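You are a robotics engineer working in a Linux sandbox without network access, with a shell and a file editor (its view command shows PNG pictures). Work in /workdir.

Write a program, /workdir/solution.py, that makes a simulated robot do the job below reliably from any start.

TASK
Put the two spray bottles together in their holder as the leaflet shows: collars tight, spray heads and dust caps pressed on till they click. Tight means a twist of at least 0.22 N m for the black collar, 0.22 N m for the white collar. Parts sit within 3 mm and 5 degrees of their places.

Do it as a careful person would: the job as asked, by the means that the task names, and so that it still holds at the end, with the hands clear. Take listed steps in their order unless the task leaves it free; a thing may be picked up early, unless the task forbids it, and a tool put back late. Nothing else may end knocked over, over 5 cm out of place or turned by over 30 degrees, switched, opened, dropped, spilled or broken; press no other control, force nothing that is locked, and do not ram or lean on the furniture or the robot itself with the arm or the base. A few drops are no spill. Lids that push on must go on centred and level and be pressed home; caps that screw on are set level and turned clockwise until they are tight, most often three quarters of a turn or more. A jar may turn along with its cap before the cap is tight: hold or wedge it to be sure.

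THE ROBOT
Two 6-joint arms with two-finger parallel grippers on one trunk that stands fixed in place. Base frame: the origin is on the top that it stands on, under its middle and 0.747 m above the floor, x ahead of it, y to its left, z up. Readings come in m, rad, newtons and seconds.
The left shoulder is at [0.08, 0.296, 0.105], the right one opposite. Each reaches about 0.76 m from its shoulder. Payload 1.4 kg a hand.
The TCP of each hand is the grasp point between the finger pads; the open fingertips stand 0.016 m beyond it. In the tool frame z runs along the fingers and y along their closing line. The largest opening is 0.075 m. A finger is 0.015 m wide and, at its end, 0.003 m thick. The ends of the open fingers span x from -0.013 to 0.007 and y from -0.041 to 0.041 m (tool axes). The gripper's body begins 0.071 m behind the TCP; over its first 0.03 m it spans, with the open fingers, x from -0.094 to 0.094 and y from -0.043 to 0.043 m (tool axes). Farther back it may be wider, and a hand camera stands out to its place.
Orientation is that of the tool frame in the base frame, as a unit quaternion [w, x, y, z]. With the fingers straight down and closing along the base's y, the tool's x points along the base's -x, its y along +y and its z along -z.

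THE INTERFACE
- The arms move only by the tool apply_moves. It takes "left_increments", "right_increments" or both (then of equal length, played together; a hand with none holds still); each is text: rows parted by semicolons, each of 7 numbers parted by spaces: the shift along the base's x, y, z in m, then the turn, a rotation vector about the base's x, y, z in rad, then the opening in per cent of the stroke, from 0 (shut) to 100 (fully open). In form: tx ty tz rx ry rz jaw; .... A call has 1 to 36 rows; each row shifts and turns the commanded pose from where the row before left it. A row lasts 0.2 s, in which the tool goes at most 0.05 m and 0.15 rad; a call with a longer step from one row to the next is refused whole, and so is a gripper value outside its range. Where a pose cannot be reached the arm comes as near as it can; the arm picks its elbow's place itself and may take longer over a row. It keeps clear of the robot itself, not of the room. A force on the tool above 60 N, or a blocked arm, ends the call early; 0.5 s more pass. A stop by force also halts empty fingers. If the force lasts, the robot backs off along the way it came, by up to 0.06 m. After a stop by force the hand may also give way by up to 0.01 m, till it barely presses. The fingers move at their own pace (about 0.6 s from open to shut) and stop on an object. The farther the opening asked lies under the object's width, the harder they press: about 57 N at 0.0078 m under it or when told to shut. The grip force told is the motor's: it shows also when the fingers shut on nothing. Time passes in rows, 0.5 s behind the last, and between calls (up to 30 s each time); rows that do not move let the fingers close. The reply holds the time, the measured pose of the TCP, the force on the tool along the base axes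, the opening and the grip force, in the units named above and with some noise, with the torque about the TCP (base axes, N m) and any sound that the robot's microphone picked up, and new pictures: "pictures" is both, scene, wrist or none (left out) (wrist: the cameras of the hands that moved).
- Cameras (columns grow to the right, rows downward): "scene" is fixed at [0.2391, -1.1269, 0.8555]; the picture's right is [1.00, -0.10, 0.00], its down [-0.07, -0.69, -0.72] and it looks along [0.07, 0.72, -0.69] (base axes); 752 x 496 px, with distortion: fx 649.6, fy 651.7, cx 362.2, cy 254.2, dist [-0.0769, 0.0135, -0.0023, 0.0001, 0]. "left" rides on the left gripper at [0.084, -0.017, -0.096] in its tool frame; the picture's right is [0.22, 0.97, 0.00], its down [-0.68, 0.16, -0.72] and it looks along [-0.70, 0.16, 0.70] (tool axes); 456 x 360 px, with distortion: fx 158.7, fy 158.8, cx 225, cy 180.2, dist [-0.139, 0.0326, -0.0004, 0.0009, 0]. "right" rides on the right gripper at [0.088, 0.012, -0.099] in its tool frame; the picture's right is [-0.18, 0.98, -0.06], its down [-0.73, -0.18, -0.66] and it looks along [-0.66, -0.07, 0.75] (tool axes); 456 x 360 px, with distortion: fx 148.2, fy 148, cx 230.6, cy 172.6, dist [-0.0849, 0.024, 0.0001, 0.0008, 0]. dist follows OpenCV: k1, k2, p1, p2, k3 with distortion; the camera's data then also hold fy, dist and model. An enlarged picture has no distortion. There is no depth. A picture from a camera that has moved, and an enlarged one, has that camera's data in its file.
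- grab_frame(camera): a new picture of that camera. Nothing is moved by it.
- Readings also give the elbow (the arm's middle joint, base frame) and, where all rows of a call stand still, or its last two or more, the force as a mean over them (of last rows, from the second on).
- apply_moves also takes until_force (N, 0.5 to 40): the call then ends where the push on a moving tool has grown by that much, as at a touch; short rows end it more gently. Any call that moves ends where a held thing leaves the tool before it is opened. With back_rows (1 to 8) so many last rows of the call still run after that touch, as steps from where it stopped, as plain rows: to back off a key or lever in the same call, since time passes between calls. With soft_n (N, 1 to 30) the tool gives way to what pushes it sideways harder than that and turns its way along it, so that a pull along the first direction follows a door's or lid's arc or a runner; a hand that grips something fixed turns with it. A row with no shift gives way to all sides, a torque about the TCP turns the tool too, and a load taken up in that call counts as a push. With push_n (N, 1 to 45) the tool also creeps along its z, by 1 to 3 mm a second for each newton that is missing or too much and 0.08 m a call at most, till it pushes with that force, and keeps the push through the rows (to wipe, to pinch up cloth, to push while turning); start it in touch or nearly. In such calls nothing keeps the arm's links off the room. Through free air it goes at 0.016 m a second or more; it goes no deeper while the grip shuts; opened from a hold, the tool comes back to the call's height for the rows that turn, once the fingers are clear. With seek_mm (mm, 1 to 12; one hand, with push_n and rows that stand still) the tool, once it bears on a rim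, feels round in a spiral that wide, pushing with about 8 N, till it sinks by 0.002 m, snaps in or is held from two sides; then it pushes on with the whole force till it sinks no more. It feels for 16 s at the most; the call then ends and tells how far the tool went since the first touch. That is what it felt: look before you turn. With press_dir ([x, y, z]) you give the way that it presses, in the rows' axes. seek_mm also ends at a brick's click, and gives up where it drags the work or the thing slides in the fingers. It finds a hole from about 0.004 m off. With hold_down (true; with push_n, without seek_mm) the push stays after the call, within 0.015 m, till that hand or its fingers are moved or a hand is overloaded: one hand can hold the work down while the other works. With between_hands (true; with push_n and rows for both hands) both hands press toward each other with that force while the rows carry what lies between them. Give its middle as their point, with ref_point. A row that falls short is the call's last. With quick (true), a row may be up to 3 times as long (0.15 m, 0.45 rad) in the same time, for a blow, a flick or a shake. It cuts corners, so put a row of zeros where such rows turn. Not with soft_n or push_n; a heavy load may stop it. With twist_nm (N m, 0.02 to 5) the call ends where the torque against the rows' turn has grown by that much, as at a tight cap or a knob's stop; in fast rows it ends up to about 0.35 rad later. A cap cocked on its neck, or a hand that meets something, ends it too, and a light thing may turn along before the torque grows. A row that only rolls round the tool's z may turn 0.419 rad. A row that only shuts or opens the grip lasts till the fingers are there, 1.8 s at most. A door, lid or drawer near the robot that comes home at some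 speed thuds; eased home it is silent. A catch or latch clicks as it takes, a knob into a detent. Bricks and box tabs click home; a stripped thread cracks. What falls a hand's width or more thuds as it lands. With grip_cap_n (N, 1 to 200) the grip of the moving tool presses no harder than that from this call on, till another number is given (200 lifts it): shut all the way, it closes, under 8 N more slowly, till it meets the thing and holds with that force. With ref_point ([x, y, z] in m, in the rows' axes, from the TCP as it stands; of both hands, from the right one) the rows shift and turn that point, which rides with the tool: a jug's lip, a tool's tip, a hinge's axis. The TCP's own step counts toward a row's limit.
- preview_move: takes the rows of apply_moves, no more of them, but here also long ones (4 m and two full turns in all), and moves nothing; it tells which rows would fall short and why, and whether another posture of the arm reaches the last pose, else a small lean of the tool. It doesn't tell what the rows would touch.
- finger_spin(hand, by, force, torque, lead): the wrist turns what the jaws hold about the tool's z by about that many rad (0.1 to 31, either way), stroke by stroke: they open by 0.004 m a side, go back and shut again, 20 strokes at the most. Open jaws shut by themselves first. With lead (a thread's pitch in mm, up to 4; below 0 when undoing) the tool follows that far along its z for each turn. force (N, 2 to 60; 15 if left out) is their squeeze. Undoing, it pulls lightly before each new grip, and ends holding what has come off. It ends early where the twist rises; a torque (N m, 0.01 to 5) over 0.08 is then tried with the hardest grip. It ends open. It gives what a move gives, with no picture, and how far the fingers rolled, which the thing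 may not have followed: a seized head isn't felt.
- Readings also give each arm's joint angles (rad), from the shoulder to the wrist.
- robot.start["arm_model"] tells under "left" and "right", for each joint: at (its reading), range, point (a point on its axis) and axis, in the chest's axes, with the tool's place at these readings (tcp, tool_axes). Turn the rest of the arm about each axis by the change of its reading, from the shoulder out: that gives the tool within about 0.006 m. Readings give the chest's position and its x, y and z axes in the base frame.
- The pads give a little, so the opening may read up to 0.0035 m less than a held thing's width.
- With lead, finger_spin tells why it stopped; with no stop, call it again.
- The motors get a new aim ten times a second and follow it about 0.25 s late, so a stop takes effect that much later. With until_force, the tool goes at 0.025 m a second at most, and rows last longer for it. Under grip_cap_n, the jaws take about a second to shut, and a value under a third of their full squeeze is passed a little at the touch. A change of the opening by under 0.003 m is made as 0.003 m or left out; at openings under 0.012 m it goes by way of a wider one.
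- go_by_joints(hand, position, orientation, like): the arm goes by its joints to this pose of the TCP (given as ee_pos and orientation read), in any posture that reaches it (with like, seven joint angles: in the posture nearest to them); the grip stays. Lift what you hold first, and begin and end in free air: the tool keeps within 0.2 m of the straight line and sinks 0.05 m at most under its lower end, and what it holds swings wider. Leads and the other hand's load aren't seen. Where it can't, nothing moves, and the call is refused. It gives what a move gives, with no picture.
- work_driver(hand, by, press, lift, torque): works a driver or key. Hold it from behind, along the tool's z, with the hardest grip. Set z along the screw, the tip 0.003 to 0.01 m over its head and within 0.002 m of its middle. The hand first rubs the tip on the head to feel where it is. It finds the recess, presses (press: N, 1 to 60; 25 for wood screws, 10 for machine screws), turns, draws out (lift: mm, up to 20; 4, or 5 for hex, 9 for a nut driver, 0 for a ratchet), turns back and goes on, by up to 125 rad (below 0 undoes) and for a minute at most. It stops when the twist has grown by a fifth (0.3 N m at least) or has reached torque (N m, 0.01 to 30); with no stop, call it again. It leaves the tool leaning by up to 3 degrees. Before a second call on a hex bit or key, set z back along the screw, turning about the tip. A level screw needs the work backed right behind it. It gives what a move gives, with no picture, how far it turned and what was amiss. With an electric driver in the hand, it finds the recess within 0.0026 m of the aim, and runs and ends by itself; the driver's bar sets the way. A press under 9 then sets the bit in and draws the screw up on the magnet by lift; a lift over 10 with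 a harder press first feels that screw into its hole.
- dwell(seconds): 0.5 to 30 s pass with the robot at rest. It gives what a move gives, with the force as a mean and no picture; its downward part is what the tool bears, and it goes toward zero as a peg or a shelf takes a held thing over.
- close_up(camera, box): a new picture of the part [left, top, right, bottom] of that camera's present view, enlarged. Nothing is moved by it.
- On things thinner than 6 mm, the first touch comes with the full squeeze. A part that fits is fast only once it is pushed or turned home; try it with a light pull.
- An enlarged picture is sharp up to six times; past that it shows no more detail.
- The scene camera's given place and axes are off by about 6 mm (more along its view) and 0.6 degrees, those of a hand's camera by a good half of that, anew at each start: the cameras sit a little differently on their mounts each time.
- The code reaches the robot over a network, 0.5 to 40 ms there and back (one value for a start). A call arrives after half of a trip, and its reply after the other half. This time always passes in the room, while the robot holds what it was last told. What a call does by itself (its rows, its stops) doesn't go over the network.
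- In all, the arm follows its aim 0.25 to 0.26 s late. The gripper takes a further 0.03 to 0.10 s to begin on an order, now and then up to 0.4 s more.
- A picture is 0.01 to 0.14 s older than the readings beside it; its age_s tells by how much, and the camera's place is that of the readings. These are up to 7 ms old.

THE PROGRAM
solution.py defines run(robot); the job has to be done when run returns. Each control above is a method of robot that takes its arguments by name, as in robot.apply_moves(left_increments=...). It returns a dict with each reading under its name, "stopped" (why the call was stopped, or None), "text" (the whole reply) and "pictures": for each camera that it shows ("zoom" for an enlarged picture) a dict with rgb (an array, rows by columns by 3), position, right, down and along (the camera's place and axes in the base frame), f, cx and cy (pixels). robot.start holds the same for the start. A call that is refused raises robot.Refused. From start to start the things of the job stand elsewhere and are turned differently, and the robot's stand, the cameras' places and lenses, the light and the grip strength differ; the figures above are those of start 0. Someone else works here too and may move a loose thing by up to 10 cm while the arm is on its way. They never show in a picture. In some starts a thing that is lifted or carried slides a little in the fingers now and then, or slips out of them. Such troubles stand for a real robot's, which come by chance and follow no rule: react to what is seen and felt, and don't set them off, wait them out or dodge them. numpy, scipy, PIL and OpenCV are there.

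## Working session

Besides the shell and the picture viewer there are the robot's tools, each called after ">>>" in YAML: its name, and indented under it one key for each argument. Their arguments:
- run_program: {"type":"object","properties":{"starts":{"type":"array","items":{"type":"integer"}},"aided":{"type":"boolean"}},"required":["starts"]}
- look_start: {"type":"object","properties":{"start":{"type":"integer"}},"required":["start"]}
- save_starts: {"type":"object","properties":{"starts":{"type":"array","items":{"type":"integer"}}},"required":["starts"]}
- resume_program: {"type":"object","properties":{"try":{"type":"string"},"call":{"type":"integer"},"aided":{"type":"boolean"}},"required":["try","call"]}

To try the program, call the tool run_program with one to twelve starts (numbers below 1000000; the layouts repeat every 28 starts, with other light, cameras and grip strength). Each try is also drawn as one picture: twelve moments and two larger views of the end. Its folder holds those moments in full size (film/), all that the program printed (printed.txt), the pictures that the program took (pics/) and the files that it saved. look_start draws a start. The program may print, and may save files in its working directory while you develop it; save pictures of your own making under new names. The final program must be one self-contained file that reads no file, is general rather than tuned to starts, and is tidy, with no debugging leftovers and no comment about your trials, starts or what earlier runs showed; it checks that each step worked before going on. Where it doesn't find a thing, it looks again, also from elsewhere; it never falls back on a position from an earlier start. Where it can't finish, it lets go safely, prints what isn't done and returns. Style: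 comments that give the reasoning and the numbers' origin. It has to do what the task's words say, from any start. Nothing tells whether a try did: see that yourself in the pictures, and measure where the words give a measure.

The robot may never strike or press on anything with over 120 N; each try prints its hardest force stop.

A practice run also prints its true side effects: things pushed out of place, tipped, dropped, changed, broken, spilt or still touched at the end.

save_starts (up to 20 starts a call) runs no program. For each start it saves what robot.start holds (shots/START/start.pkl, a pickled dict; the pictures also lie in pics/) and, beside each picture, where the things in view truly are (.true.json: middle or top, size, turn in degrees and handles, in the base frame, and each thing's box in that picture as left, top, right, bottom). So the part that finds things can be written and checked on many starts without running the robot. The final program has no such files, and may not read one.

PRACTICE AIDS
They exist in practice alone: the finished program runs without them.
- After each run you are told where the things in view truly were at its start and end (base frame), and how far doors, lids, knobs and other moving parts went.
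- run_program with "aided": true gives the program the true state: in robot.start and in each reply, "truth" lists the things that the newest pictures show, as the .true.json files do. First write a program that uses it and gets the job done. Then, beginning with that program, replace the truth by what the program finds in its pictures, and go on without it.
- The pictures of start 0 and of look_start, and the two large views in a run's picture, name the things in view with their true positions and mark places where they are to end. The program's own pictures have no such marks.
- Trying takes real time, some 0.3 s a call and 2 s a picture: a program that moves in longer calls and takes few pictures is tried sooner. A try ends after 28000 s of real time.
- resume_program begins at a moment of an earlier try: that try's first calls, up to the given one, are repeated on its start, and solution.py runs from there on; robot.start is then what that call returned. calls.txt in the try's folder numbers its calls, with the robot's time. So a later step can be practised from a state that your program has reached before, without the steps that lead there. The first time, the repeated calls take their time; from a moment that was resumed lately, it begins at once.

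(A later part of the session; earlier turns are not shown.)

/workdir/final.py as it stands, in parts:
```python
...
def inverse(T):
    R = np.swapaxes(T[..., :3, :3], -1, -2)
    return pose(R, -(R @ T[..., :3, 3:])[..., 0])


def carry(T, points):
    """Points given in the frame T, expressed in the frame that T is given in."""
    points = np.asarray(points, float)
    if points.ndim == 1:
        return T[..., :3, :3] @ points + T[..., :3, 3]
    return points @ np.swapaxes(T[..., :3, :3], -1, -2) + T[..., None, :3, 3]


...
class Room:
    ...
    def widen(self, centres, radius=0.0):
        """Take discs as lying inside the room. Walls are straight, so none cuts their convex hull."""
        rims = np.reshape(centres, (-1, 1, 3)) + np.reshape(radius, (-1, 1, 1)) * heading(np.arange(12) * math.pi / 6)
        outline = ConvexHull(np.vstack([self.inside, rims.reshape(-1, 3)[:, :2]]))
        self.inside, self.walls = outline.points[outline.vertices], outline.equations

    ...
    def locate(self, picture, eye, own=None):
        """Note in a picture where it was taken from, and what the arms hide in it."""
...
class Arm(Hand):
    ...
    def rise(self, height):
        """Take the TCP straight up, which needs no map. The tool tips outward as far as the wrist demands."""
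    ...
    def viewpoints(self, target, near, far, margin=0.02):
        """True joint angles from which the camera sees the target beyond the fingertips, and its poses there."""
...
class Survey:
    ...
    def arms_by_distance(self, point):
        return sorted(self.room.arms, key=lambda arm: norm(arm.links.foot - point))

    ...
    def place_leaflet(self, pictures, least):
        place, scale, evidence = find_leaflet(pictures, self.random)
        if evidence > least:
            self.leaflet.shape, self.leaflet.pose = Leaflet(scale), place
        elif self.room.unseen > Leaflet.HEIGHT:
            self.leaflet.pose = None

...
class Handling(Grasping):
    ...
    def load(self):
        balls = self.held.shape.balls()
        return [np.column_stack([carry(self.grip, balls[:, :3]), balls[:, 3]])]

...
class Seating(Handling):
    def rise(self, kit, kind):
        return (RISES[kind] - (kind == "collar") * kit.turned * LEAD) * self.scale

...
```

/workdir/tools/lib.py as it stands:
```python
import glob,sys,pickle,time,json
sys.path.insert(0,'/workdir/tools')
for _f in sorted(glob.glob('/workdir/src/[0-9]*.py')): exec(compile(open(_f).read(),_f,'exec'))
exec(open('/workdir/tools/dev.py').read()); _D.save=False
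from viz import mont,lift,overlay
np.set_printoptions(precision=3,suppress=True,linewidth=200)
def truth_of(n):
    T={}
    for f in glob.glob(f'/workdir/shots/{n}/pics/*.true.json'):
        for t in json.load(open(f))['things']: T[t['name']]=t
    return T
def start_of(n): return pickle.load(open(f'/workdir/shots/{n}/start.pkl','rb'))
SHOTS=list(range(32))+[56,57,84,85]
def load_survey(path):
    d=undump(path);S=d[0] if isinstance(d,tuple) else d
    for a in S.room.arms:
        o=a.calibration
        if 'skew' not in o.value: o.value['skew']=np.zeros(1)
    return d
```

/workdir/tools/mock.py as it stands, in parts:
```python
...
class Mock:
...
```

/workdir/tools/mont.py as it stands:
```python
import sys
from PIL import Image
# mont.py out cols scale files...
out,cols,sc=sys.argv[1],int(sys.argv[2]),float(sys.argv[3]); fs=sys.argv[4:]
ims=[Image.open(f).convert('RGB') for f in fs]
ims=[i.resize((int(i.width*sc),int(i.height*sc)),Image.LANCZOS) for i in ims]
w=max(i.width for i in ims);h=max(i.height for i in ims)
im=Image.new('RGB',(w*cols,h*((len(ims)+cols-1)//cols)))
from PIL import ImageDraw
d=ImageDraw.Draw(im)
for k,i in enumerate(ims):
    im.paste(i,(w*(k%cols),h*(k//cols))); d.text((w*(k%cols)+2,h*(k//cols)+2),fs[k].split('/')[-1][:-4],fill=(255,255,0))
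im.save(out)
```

>>> run_program:
  starts: [225,229,231,234,238,248,250,242]
  aided: true

```text
start 225: the program ran to its end; ended at 34 s after 16 calls; force stops 0; side effects: none; picture: runs/039_start225/film.png
truly, at the start (base frame, m): amber glass bottle middle [0.241, 0.37, 0.044], turned 172.0 degrees; black spray pump middle [0.147, 0.06, 0.059], turned -93.0 degrees; blue glass bottle middle [0.147, 0.423, 0.044], turned 106.0 degrees; white spray pump middle [0.131, 0.004, 0.059], turned -110.0 degrees; black collar middle [0.291, -0.036, 0.008], turned -143.0 degrees; black spray head middle [0.273, 0.2, 0.005], turned -92.0 degrees; grey dust cap middle [0.215, -0.179, 0.01], turned 152.0 degrees; white collar middle [0.035, 0.159, 0.008], turned -87.0 degrees; white spray head middle [0.269, 0.487, 0.005], turned 41.0 degrees; clear dust cap middle [0.247, 0.098, 0.01], turned 96.0 degrees; leaflet middle [0.426, 0.21, 0.127], turned -94.0 degrees; pump rack middle [0.139, 0.032, 0.043], turned -106.0 degrees
truly, at the end (base frame, m): amber glass bottle middle [0.241, 0.37, 0.044], turned 172.0 degrees; black spray pump middle [0.147, 0.06, 0.059], turned -93.0 degrees; blue glass bottle middle [0.147, 0.423, 0.044], turned 106.0 degrees; white spray pump middle [0.131, 0.004, 0.059], turned -110.0 degrees; black collar middle [0.291, -0.036, 0.008], turned -143.0 degrees; black spray head middle [0.273, 0.2, 0.005], turned -92.0 degrees; grey dust cap middle [0.215, -0.179, 0.01], turned 152.0 degrees; white collar middle [0.035, 0.159, 0.008], turned -87.0 degrees; white spray head middle [0.269, 0.487, 0.005], turned 41.0 degrees; clear dust cap middle [0.247, 0.098, 0.01], turned 96.0 degrees; leaflet middle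 [0.426, 0.21, 0.127], turned -94.0 degrees

start 229: the program ran to its end; ended at 1262 s after 1072 calls; force stops 0; side effects: none; picture: runs/039_start229/film.png
truly, at the start (base frame, m): amber glass bottle middle [0.099, -0.127, 0.039], turned 135.0 degrees; black spray pump middle [0.416, -0.466, 0.054], turned 17.0 degrees; blue glass bottle middle [0.333, -0.294, 0.039], turned 99.0 degrees; white spray pump middle [0.415, -0.522, 0.054], turned -29.0 degrees; black collar middle [0.542, -0.54, 0.005], turned 130.0 degrees; black spray head middle [0.439, -0.681, 0.003], turned 32.0 degrees; grey dust cap middle [0.454, -0.288, 0.008], turned -29.0 degrees; white collar middle [0.155, -0.419, 0.005], turned -2.0 degrees; white spray head middle [0.653, -0.5, 0.003], turned 126.0 degrees; clear dust cap middle [0.379, -0.213, 0.008], turned -52.0 degrees; pump rack middle [0.415, -0.494, 0.039], turned -92.0 degrees; leaflet middle [0.514, -0.132, 0.126], turned -52.0 degrees
truly, at the end (base frame, m): amber glass bottle middle [0.26, -0.328, 0.047], turned 19.0 degrees; blue glass bottle middle [0.304, -0.373, 0.047], turned 167.0 degrees; white spray pump middle [0.304, -0.373, 0.063], turned 69.0 degrees; black collar middle [0.26, -0.328, 0.091], turned 171.0 degrees; grey dust cap middle [0.26, -0.328, 0.112], turned 125.0 degrees; white collar middle [0.304, -0.373, 0.096], turned 66.0 degrees; white spray head middle [0.653, -0.5, 0.003], turned 126.0 degrees; clear dust cap middle [0.379, -0.213, 0.008], turned -52.0 degrees; pump rack middle [0.415, -0.494, 0.039], turned -92.0 degrees; leaflet middle [0.514, -0.132, 0.126], turned -52.0 degrees

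start 231: the program ran to its end; ended at 1615 s after 1266 calls; force stops 0; side effects: none; picture: runs/039_start231/film.png
truly, at the start (base frame, m): amber glass bottle middle [0.554, 0.338, 0.039], turned 110.0 degrees; black spray pump middle [0.109, 0.116, 0.055], turned 8.0 degrees; blue glass bottle middle [0.376, 0.452, 0.039], turned -56.0 degrees; white spray pump middle [0.153, 0.156, 0.055], turned 135.0 degrees; black collar middle [0.307, 0.166, 0.003], turned 174.0 degrees; black spray head middle [0.046, 0.149, 0.0], turned 107.0 degrees; grey dust cap middle [0.199, 0.429, 0.006], turned -146.0 degrees; white collar middle [0.446, 0.246, 0.003], turned 87.0 degrees; white spray head middle [0.17, 0.242, 0.0], turned 122.0 degrees; clear dust cap middle [0.211, 0.074, 0.006], turned 70.0 degrees
truly, at the end (base frame, m): amber glass bottle middle [0.308, 0.31, 0.047], turned 109.0 degrees; black spray pump middle [0.308, 0.31, 0.065], turned 41.0 degrees; blue glass bottle middle [0.252, 0.272, 0.047], turned -67.0 degrees; white spray pump middle [0.251, 0.273, 0.065], turned 62.0 degrees; black collar middle [0.308, 0.31, 0.094], turned -158.0 degrees; black spray head middle [0.308, 0.31, 0.12], turned -83.0 degrees; grey dust cap middle [0.308, 0.31, 0.116], turned 126.0 degrees; white collar middle [0.252, 0.272, 0.094], turned 89.0 degrees; white spray head middle [0.251, 0.273, 0.12], turned -58.0 degrees; clear dust cap middle [0.252, 0.272, 0.116], turned -170.0 degrees; pump rack middle [0.132, 0.136, 0.038], turned -138.0 degrees; leaflet middle [0.534, 0.118, 0.117], turned -147.0 degrees

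start 234: the program ran to its end; ended at 14 s after 9 calls; force stops 0; side effects: none; picture: runs/039_start234/film.png
truly, at the start (base frame, m): amber glass bottle middle [0.38, -0.198, 0.039], turned 140.0 degrees; black spray pump middle [0.42, -0.384, 0.055], turned -83.0 degrees; blue glass bottle middle [0.154, -0.165, 0.039], turned 38.0 degrees; white spray pump middle [0.442, -0.438, 0.055], turned 127.0 degrees; black collar middle [0.55, -0.558, 0.004], turned -119.0 degrees; black spray head middle [0.101, -0.406, 0.001], turned -122.0 degrees; grey dust cap middle [0.261, -0.48, 0.006], turned -120.0 degrees; white collar middle [0.39, -0.316, 0.004], turned -16.0 degrees; white spray head middle [0.187, -0.407, 0.001], turned 135.0 degrees; clear dust cap middle [0.299, -0.26, 0.006], turned 88.0 degrees; pump rack middle [0.431, -0.411, 0.038], turned -68.0 degrees; leaflet middle [0.505, -0.094, 0.127], turned -62.0 degrees
truly, at the end (base frame, m): amber glass bottle middle [0.38, -0.198, 0.039], turned 140.0 degrees; black spray pump middle [0.42, -0.384, 0.055], turned -83.0 degrees; blue glass bottle middle [0.154, -0.165, 0.039], turned 38.0 degrees; white spray pump middle [0.442, -0.438, 0.055], turned 127.0 degrees; black collar middle [0.55, -0.558, 0.004], turned -119.0 degrees; black spray head middle [0.101, -0.406, 0.001], turned -122.0 degrees; grey dust cap middle [0.261, -0.48, 0.006], turned -120.0 degrees; white collar middle [0.39, -0.316, 0.004], turned -16.0 degrees; clear dust cap middle [0.299, -0.26, 0.006], turned 88.0 degrees

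start 238: the program ran to its end; ended at 1159 s after 1043 calls; force stops 0; side effects: none; picture: runs/039_start238/film.png
truly, at the start (base frame, m): amber glass bottle middle [0.252, -0.258, 0.044], turned 10.0 degrees; black spray pump middle [0.68, -0.301, 0.059], turned 151.0 degrees; blue glass bottle middle [0.353, -0.318, 0.044], turned -103.0 degrees; white spray pump middle [0.624, -0.282, 0.059], turned -8.0 degrees; black collar middle [0.565, -0.174, 0.008], turned -147.0 degrees; black spray head middle [0.677, -0.14, 0.005], turned -71.0 degrees; grey dust cap middle [0.457, -0.159, 0.01], turned -60.0 degrees; white collar middle [0.219, -0.138, 0.008], turned 153.0 degrees; white spray head middle [0.618, -0.365, 0.005], turned 92.0 degrees; clear dust cap middle [0.444, -0.367, 0.01], turned 38.0 degrees; leaflet middle [0.411, 0.119, 0.134], turned -10.0 degrees; pump rack middle [0.652, -0.292, 0.043], turned -19.0 degrees
truly, at the end (base frame, m): amber glass bottle middle [0.383, -0.214, 0.052], turned -91.0 degrees; blue glass bottle middle [0.447, -0.232, 0.052], turned 146.0 degrees; white spray pump middle [0.448, -0.232, 0.069], turned 122.0 degrees; black collar middle [0.383, -0.214, 0.098], turned -138.0 degrees; grey dust cap middle [0.383, -0.214, 0.12], turned 128.0 degrees; white collar middle [0.447, -0.232, 0.098], turned 115.0 degrees; white spray head middle [0.448, -0.232, 0.124], turned 113.0 degrees; clear dust cap middle [0.447, -0.232, 0.12], turned -150.0 degrees; pump rack middle [0.651, -0.291, 0.043], turned -19.0 degrees; leaflet middle [0.411, 0.119, 0.134], turned -10.0 degrees

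start 248: the program ran to its end; ended at 2144 s after 1701 calls; force stops 0; side effects: none; picture: runs/039_start248/film.png
truly, at the start (base frame, m): amber glass bottle middle [0.219, -0.195, 0.038], turned -91.0 degrees; black spray pump middle [0.267, -0.365, 0.053], turned -141.0 degrees; blue glass bottle middle [0.035, -0.152, 0.038], turned -60.0 degrees; white spray pump middle [0.251, -0.308, 0.053], turned -16.0 degrees; black collar middle [0.067, -0.603, 0.002], turned 75.0 degrees; black spray head middle [0.239, -0.025, -0.001], turned 18.0 degrees; grey dust cap middle [0.044, -0.082, 0.004], turned 18.0 degrees; white collar middle [-0.055, -0.516, 0.002], turned 118.0 degrees; white spray head middle [0.135, -0.533, -0.001], turned 27.0 degrees; clear dust cap middle [0.171, -0.372, 0.004], turned -134.0 degrees; pump rack middle [0.259, -0.337, 0.037], turned -74.0 degrees; leaflet middle [0.47, -0.203, 0.116], turned -104.0 degrees
truly, at the end (base frame, m): amber glass bottle middle [0.142, -0.179, 0.046], turned 136.0 degrees; black spray pump middle [0.141, -0.179, 0.063], turned 105.0 degrees; blue glass bottle middle [0.131, -0.244, 0.046], turned 90.0 degrees; white spray pump middle [0.132, -0.244, 0.063], turned 173.0 degrees; black collar middle [0.142, -0.179, 0.094], turned 64.0 degrees; grey dust cap middle [0.044, -0.082, 0.004], turned 18.0 degrees; white collar middle [0.131, -0.244, 0.092], turned -177.0 degrees; white spray head middle [0.132, -0.244, 0.118], turned 118.0 degrees; clear dust cap middle [0.131, -0.244, 0.114], turned 126.0 degrees; pump rack middle [0.259, -0.336, 0.037], turned -73.0 degrees; leaflet middle [0.47, -0.203, 0.116], turned -104.0 degrees

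start 250: the program ran to its end; ended at 1201 s after 989 calls; force stops 0; side effects: none; picture: runs/039_start250/film.png
truly, at the start (base frame, m): amber glass bottle middle [0.49, -0.216, 0.039], turned 5.0 degrees; black spray pump middle [0.481, -0.431, 0.054], turned -16.0 degrees; blue glass bottle middle [0.254, -0.14, 0.039], turned 160.0 degrees; white spray pump middle [0.525, -0.467, 0.054], turned 79.0 degrees; black collar middle [0.147, -0.079, 0.004], turned -50.0 degrees; black spray head middle [0.377, -0.527, 0.001], turned -57.0 degrees; grey dust cap middle [0.493, -0.336, 0.007], turned -38.0 degrees; white collar middle [0.646, -0.259, 0.004], turned 151.0 degrees; white spray head middle [0.685, -0.546, 0.001], turned 64.0 degrees; clear dust cap middle [0.353, -0.441, 0.007], turned -127.0 degrees; leaflet middle [0.406, 0.006, 0.134], turned -28.0 degrees; pump rack middle [0.503, -0.449, 0.038], turned -40.0 degrees
truly, at the end (base frame, m): amber glass bottle middle [0.311, -0.284, 0.047], turned 43.0 degrees; blue glass bottle middle [0.368, -0.317, 0.047], turned 151.0 degrees; white spray pump middle [0.368, -0.317, 0.064], turned -75.0 degrees; black collar middle [0.311, -0.284, 0.093], turned -120.0 degrees; grey dust cap middle [0.311, -0.284, 0.114], turned -137.0 degrees; white collar middle [0.368, -0.317, 0.093], turned 151.0 degrees; white spray head middle [0.368, -0.317, 0.118], turned 82.0 degrees; clear dust cap middle [0.368, -0.317, 0.114], turned 179.0 degrees; pump rack middle [0.503, -0.449, 0.038], turned -40.0 degrees; leaflet middle [0.406, 0.006, 0.134], turned -28.0 degrees

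start 242: the program ran to its end; ended at 1232 s after 994 calls; force stops 0; side effects: none; picture: runs/039_start242/film.png
truly, at the start (base frame, m): amber glass bottle middle [0.137, -0.232, 0.043], turned 162.0 degrees; black spray pump middle [0.49, -0.256, 0.058], turned -22.0 degrees; blue glass bottle middle [0.209, -0.031, 0.043], turned 155.0 degrees; white spray pump middle [0.527, -0.3, 0.058], turned -100.0 degrees; black collar middle [0.412, -0.453, 0.008], turned -113.0 degrees; black spray head middle [0.541, -0.518, 0.005], turned -82.0 degrees; grey dust cap middle [0.407, -0.273, 0.01], turned -130.0 degrees; white collar middle [0.379, -0.523, 0.008], turned 126.0 degrees; white spray head middle [0.462, -0.569, 0.005], turned 92.0 degrees; clear dust cap middle [0.348, -0.234, 0.01], turned 147.0 degrees; leaflet middle [0.507, -0.046, 0.139], turned -26.0 degrees
truly, at the end (base frame, m): amber glass bottle middle [0.267, -0.271, 0.051], turned -99.0 degrees; blue glass bottle middle [0.321, -0.308, 0.051], turned 172.0 degrees; white spray pump middle [0.321, -0.308, 0.067], turned 38.0 degrees; black collar middle [0.267, -0.271, 0.096], turned -83.0 degrees; grey dust cap middle [0.267, -0.271, 0.117], turned -144.0 degrees; white collar middle [0.321, -0.308, 0.096], turned 165.0 degrees; white spray head middle [0.321, -0.308, 0.122], turned 123.0 degrees; clear dust cap middle [0.321, -0.308, 0.117], turned -129.0 degrees; pump rack middle [0.509, -0.278, 0.042], turned -49.0 degrees; leaflet middle [0.507, -0.046, 0.139], turned -26.0 degrees
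```

```bash
cd /workdir; python tools/sum.py 039 | sed -E 's/s{8,}/s8+/g' | cut -c1-1300; for n in 225 234; do grep -v "^ " runs/039_start$n/printed.txt | cut -c1-200; done
```

```text
039_start225  <Cannot go on: left camera does not get to see holder> <amber bottle, black pump, black collar, black head, grey cap, blue bottle, white pump, whi> <real 26 cpu 5 MB 291> 

039_start229 sssss B0_124(r0). B1_165(r0).. P0_213(r25). P1_273(r20) <arm was stopped ((right hand): held thing left tool> P1_301s(r20). C0_362(r25).c[T0.34] B0_516. C1_538(r5).c <there is no clear way for left arm> B1_583... C1_631(r5)c <there is no clear way for left arm> B1_653..... C1_723(r5)c <there is no clear way for left arm> B1_741..... C1_809(r5)c <there is no clear way for left arm> B1_828. C1_854(r5)c <there is no clear way for left arm> B1_872. C1_897(r5)c <there is no clear way for left arm> B1_919. H0_943(r20).!sn45 K0_996(r70).!sn36 <white collar, white head, clear cap> <real 1596 cpu 233 MB 356> 

039_start231 s8+ B0_182(l20). B1_224(l5). P0_265(l25). P1_322(l25). C0_382(l5)...c[T0.40] B0_544. C1_570(l10).....c <right hand has no room to turn blue bottle> B1_770. C1_795(l5)c <there is no clear way for right arm> B1_812. C1_838(l5)c[T0.38] B1_880. H0_906(l0).!sn15 H1_945(r-15>) <there is no clear way for right arm> H1_998(r-15>)(l5).!sn12 K0_1083(l-85).!sn18 K1_1151(l65)....!sn15 <Both spray bottles are together.> <real 2034 cpu 305 MB 355> 

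039_start234  <Cannot go on: holder is nowhere to be seen> <amber bottle, black pump, black collar, black head, grey cap, blue bottle, white pump, whi> <real 19 cpu 5 MB 291> 

039_start238 sssssss B0_186(r5). B1_221(r5). P0_263(r55). P1_328(r45). C0_393(r20).c[T0.38] B0_521. C1_547(r15).c[T0.34] B1_681. H0_708(r45>)(r10).!sn6 H1_778(r25).!sn9.000 K0_823(r-75)..!sn24 K1_898(r85)......!sn27 <Both spray bottles are together.> <real 1499 cpu 171 MB 355> 

039_start242 sssss B0_139(r0). B1_176(r5). P0_215(r30). P1_271(r35). C0_332(r10).c[T0.37] B0_483. C1_510(r10)..c[T0.34] B1_692. H0_717(r20).!sn15 H1_765(r15)!sn. K0_809(r-65).6!sn12 K1_874 <fingers cannot get at clear cap> K1_882 <fingers cannot get at clear cap> K1_890 <fingers cannot get at clear cap> K1_897 <fingers cannot get at clear cap> K1_904 <fingers cannot get at clear cap> K1_913s(r-65).!sn9 <Both spray bottles are together.> <real 1536 cpu 180 MB 354> 

039_start248 ssssss B0_148(r5). B1_189(l35). P0_266(r25). P1_330(l60). C0_402(r0).c <there is no clear way for left arm> B0_450. C0_472(r10)c <left hand has no room to turn amber bottle> B0_590. C0_615(r10)c <there is no clear way for left arm> B0_637. C0_663(r10)c <there is no clear way for left arm> B0_682. C0_708(r10)c <a pose is out of reach> B0_730. C0_751(r10)c <there is no clear way for left arm> B0_769. C1_793(r0>)(l45).............. <white collar does not go in> C1_1048(r10)c <left hand has no room to turn blue bottle> B1_1170 <blue bottle cannot be set down as it is held> B1_1172 <blue bottle cannot be set down as it is held> B1_1196(l30)m.. C1_1243(r10)c[T0.38] B1_1317. H1_1343(r25)!sn. K1_1385(r75>) <arm was stopped (a row fell short)> K1_1399(r70>) <arm was stopped (a row fell short)> K1_1410(r70>) <arm was stopped (a row fell short)> K1_1421(r-65>)(l70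)...........6.000 <clear cap has not clicked> K1_1676!sn12.000 <black collar, black head, grey cap> <real 2742 cpu 429 MB 354> 

039_start250 sss B0_102(r10). B1_139(r0). P0_180(r25). P1_244(r35). C0_301(r10).c[T0.38] B0_458. C1_481(r35).c[T0.39] B1_651. H0_673(r5).!sn15 H1_721DsDsDs(r45>) <white head cannot be set down as it is held> H1_805.!sn12.000 K0_829(r85).!sn15 K1_892(r55)...!sn9 <Both spray bottles are together.> <real 1453 cpu 165 MB 354> 

#0 leaflet 1.010 [0.31 0.24] 0.942
#3 leaflet 1.180 [0.32 0.25] 0.944
#4 holder [f1 s0.61 sh0.46]
#6 holder [f2 s0.39 sh0.96]
#8 holder [f3 s0.50 sh0.20]
#10 holder [f4 s0.48 sh0.73]
#12 holder [f5 s0.42 sh0.53]
#14 holder [f6 s0.39 sh0.11]
Cannot go on: the left camera does not get to see the holder
Not done: amber bottle, black pump, black collar, black head, grey cap, blue bottle, white pump, white collar, white head, clear cap
real 26 cpu 5 MB 291
#0 leaflet 2.121 [ 0.4  -0.17] 0.976
#3 leaflet 2.290 [ 0.4  -0.17] 0.976
#4 holder [f1 s0.24 sh1.00]
#5 holder [f2 s0.30 sh0.82]
#6 holder [f3 s0.26 sh0.87]
#7 holder [f4 s0.00 sh0.00]
Cannot go on: the holder is nowhere to be seen
Not done: amber bottle, black pump, black collar, black head, grey cap, blue bottle, white pump, white collar, white head, clear cap
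real 19 cpu 5 MB 291
```

```bash
cd /workdir && python tools/mont.py /tmp/m.png 4 0.55 runs/039_start225/pics/004_scene.png runs/039_start225/f00[1245]a*.jpg runs/039_start234/pics/004_scene.png runs/039_start234/f00[23]a*.jpg
```

```text
(no output)
```

View /tmp/m.png

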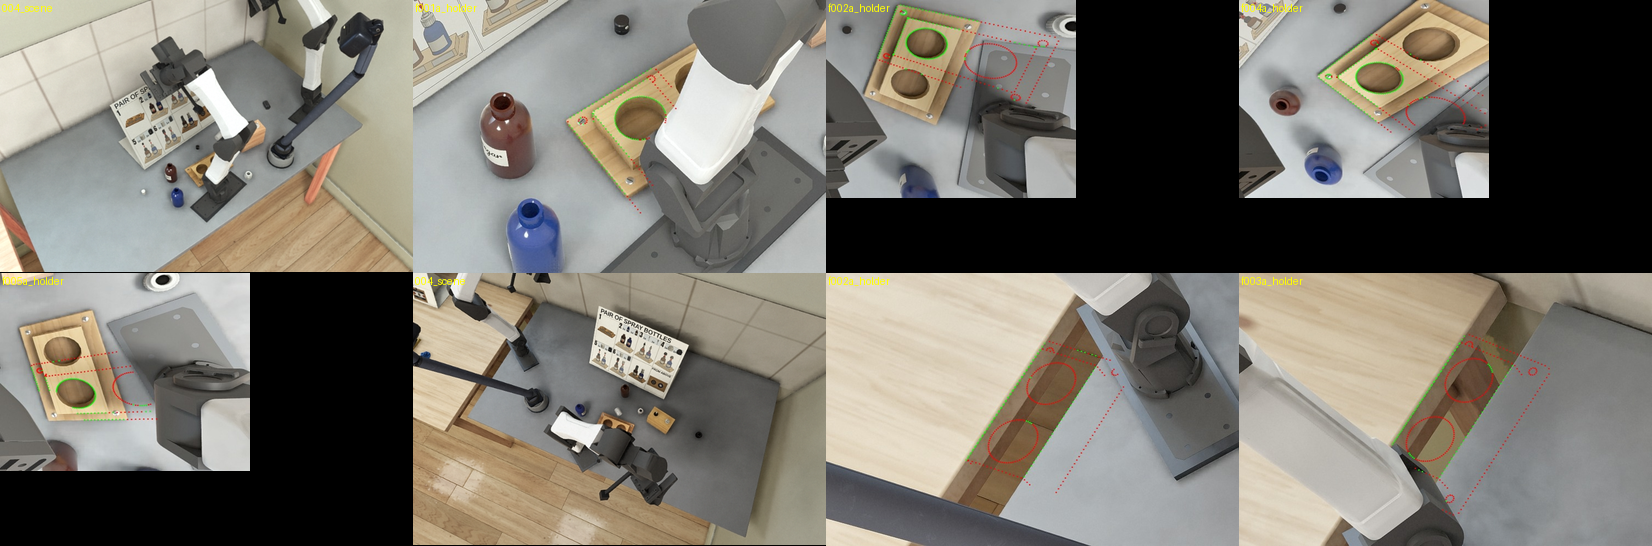

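```bash
cd /workdir && for d in runs/03[345789]_start*; do n=${d##*start}; echo -n "L$((n%28)):"; grep -m4 -E "^#[4-7] holder" $d/printed.txt | awk '$4>"s0.50"{print $4,$5; exit}' | tr -d '\n]'; echo -n "  "; done; echo; sed -n '/^def wooden_spots/,/^def blobs/p' src/75_finding.py; cat > /tmp/a.py <<'E'
exec(open('/workdir/tools/lib.py').read());exec(open('/workdir/tools/mock.py').read())
H=pickle.load(open('data/holders.pkl','rb'))
trace=lambda *a:None
for n in range(28):
    job=Survey(Mock(n)); room=job.room
    job.place_leaflet([room.locate(job.scene, job.scene.told)], 1.2)
    for arm in room.arms: arm.rise(room.unseen + 0.04)
    h=H[n] if not isinstance(H[n],tuple) else H[n][0]
    hp=np.asarray(h); hp=hp[:3,3] if hp.ndim==2 else hp
    arm=job.arms_by_distance(hp)[0]
    c=lambda t: len(job.arms_by_distance(t)[0].viewpoints(t,.4,.65,.015)[0])
    T=[arm.links.foot+[a,b,0] for a,b in ((0.25, 0), (0.2, 0.15), (0.2, -0.15))]
    o=[c(t) for t in T]
    if job.leaflet.pose is not None:
        t=carry(job.leaflet.pose,[0,-.22,0]); o+=['leaf',c(t)]
        room.widen(carry(job.leaflet.pose, job.leaflet.shape.corners)); o+=['wide',c(t),[c(t) for t in T],carry(inverse(job.leaflet.pose),hp)[:2]]
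    print(n,arm.side,'%.1f'%arm.q[0],(hp-arm.links.foot)[:2],*o)
E
python /tmp/a.py
```

```text
L15:s0.77 sh0.45  L16:  L20:s0.80 sh1.00  L8:s0.80 sh1.00  L0:s0.73 sh0.99  L1:s0.63 sh0.88  L2:s0.74 sh1.00  L3:s0.82 sh1.00  L5:s0.77 sh1.00  L10:s0.76 sh1.00  L14:s0.79 sh1.00  L19:  L24:s0.80 sh0.94  L26:s0.83 sh1.00  L0:s0.73 sh0.99  L1:s0.63 sh0.88  L3:s0.82 sh1.00  L5:s0.77 sh1.00  L14:s0.79 sh1.00  L24:s0.80 sh0.94  L26:s0.83 sh1.00  L4:s0.77 sh1.00  L6:s0.86 sh1.00  L7:s0.85 sh1.00  L9:s0.80 sh1.00  L11:s0.82 sh1.00  L12:s0.74 sh0.63  L13:s0.82 sh0.91  L17:s0.82 sh1.00  L6:s0.84 sh1.00  L12:s0.95 sh0.10  L18:s0.81 sh1.00  L21:s0.86 sh1.00  L22:s0.82 sh1.00  L23:s0.84 sh1.00  L25:s0.82 sh1.00  L27:s0.77 sh1.00  L1:s0.61 sh0.46  L5:  L7:s0.79 sh1.00  L10:  L14:s0.75 sh1.00  L18:s0.84 sh1.00  L24:s0.88 sh0.86  L26:s0.84 sh1.00  
def wooden_spots(picture, height, blockers, centre, reach):
    """Places that are orange while the table round them is not."""
    points, colours, seen = top_view(picture, height, blockers, centre, reach)
    orange = np.minimum(colours[..., 0] - colours[..., 2], 3 * (colours[..., 1] - colours[..., 2]))
    orange = np.where(seen, np.minimum(orange, 0.7), 0.1).astype(np.float32)
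    around = [np.roll(orange, np.round(0.115 / CELL * heading(k * math.pi / 6)[:2]).astype(int), (0, 1)) for k in range(12)]
    response = cv2.GaussianBlur(orange - np.percentile(around, 70, axis=0), (0, 0), 0.025 / CELL)
    return [points[cell] for cell in peaks(response, 0.04, 0.1)[:4]]


def blobs(picture, blockers, centre, reach):
0 right -1.1 [ 0.269 -0.058] 0 1 0 leaf 0 wide 1 [1, 2, 2] [ 0.042 -0.22 ]
1 left -0.0 [ 0.112 -0.08 ] 1 0 1 leaf 0 wide 1 [0, 0, 1] [-0.001 -0.167]
2 right 0.0 [0.178 0.06 ] 1 3 0 leaf 0 wide 0 [2, 1, 0] [-0.077 -0.202]
3 left 1.1 [ 0.207 -0.036] 0 0 0 leaf 0 wide 1 [0, 1, 1] [ 0.066 -0.208]
4 right -1.1 [ 0.195 -0.012] 0 0 0 leaf 0 wide 2 [0, 2, 1] [-0.053 -0.212]Traceback (most recent call last):
  File "/tmp/a.py", line 8, in <module>
    h=H[n] if not isinstance(H[n],tuple) else H[n][0]
                             ~^^^
KeyError: 5
```

```bash
cd /workdir && wc -l src/*.py
```

```text
   107 src/10_geometry.py
    82 src/20_kinematics.py
   276 src/30_shapes.py
   215 src/40_fitting.py
    82 src/50_calibration.py
   193 src/60_hand.py
   266 src/70_planner.py
   200 src/75_finding.py
   187 src/80_survey.py
   169 src/82_search.py
   167 src/84_grasping.py
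   229 src/85_handling.py
   163 src/86_seating.py
   201 src/88_screwing.py
   126 src/90_assembly.py
  2663 total
```

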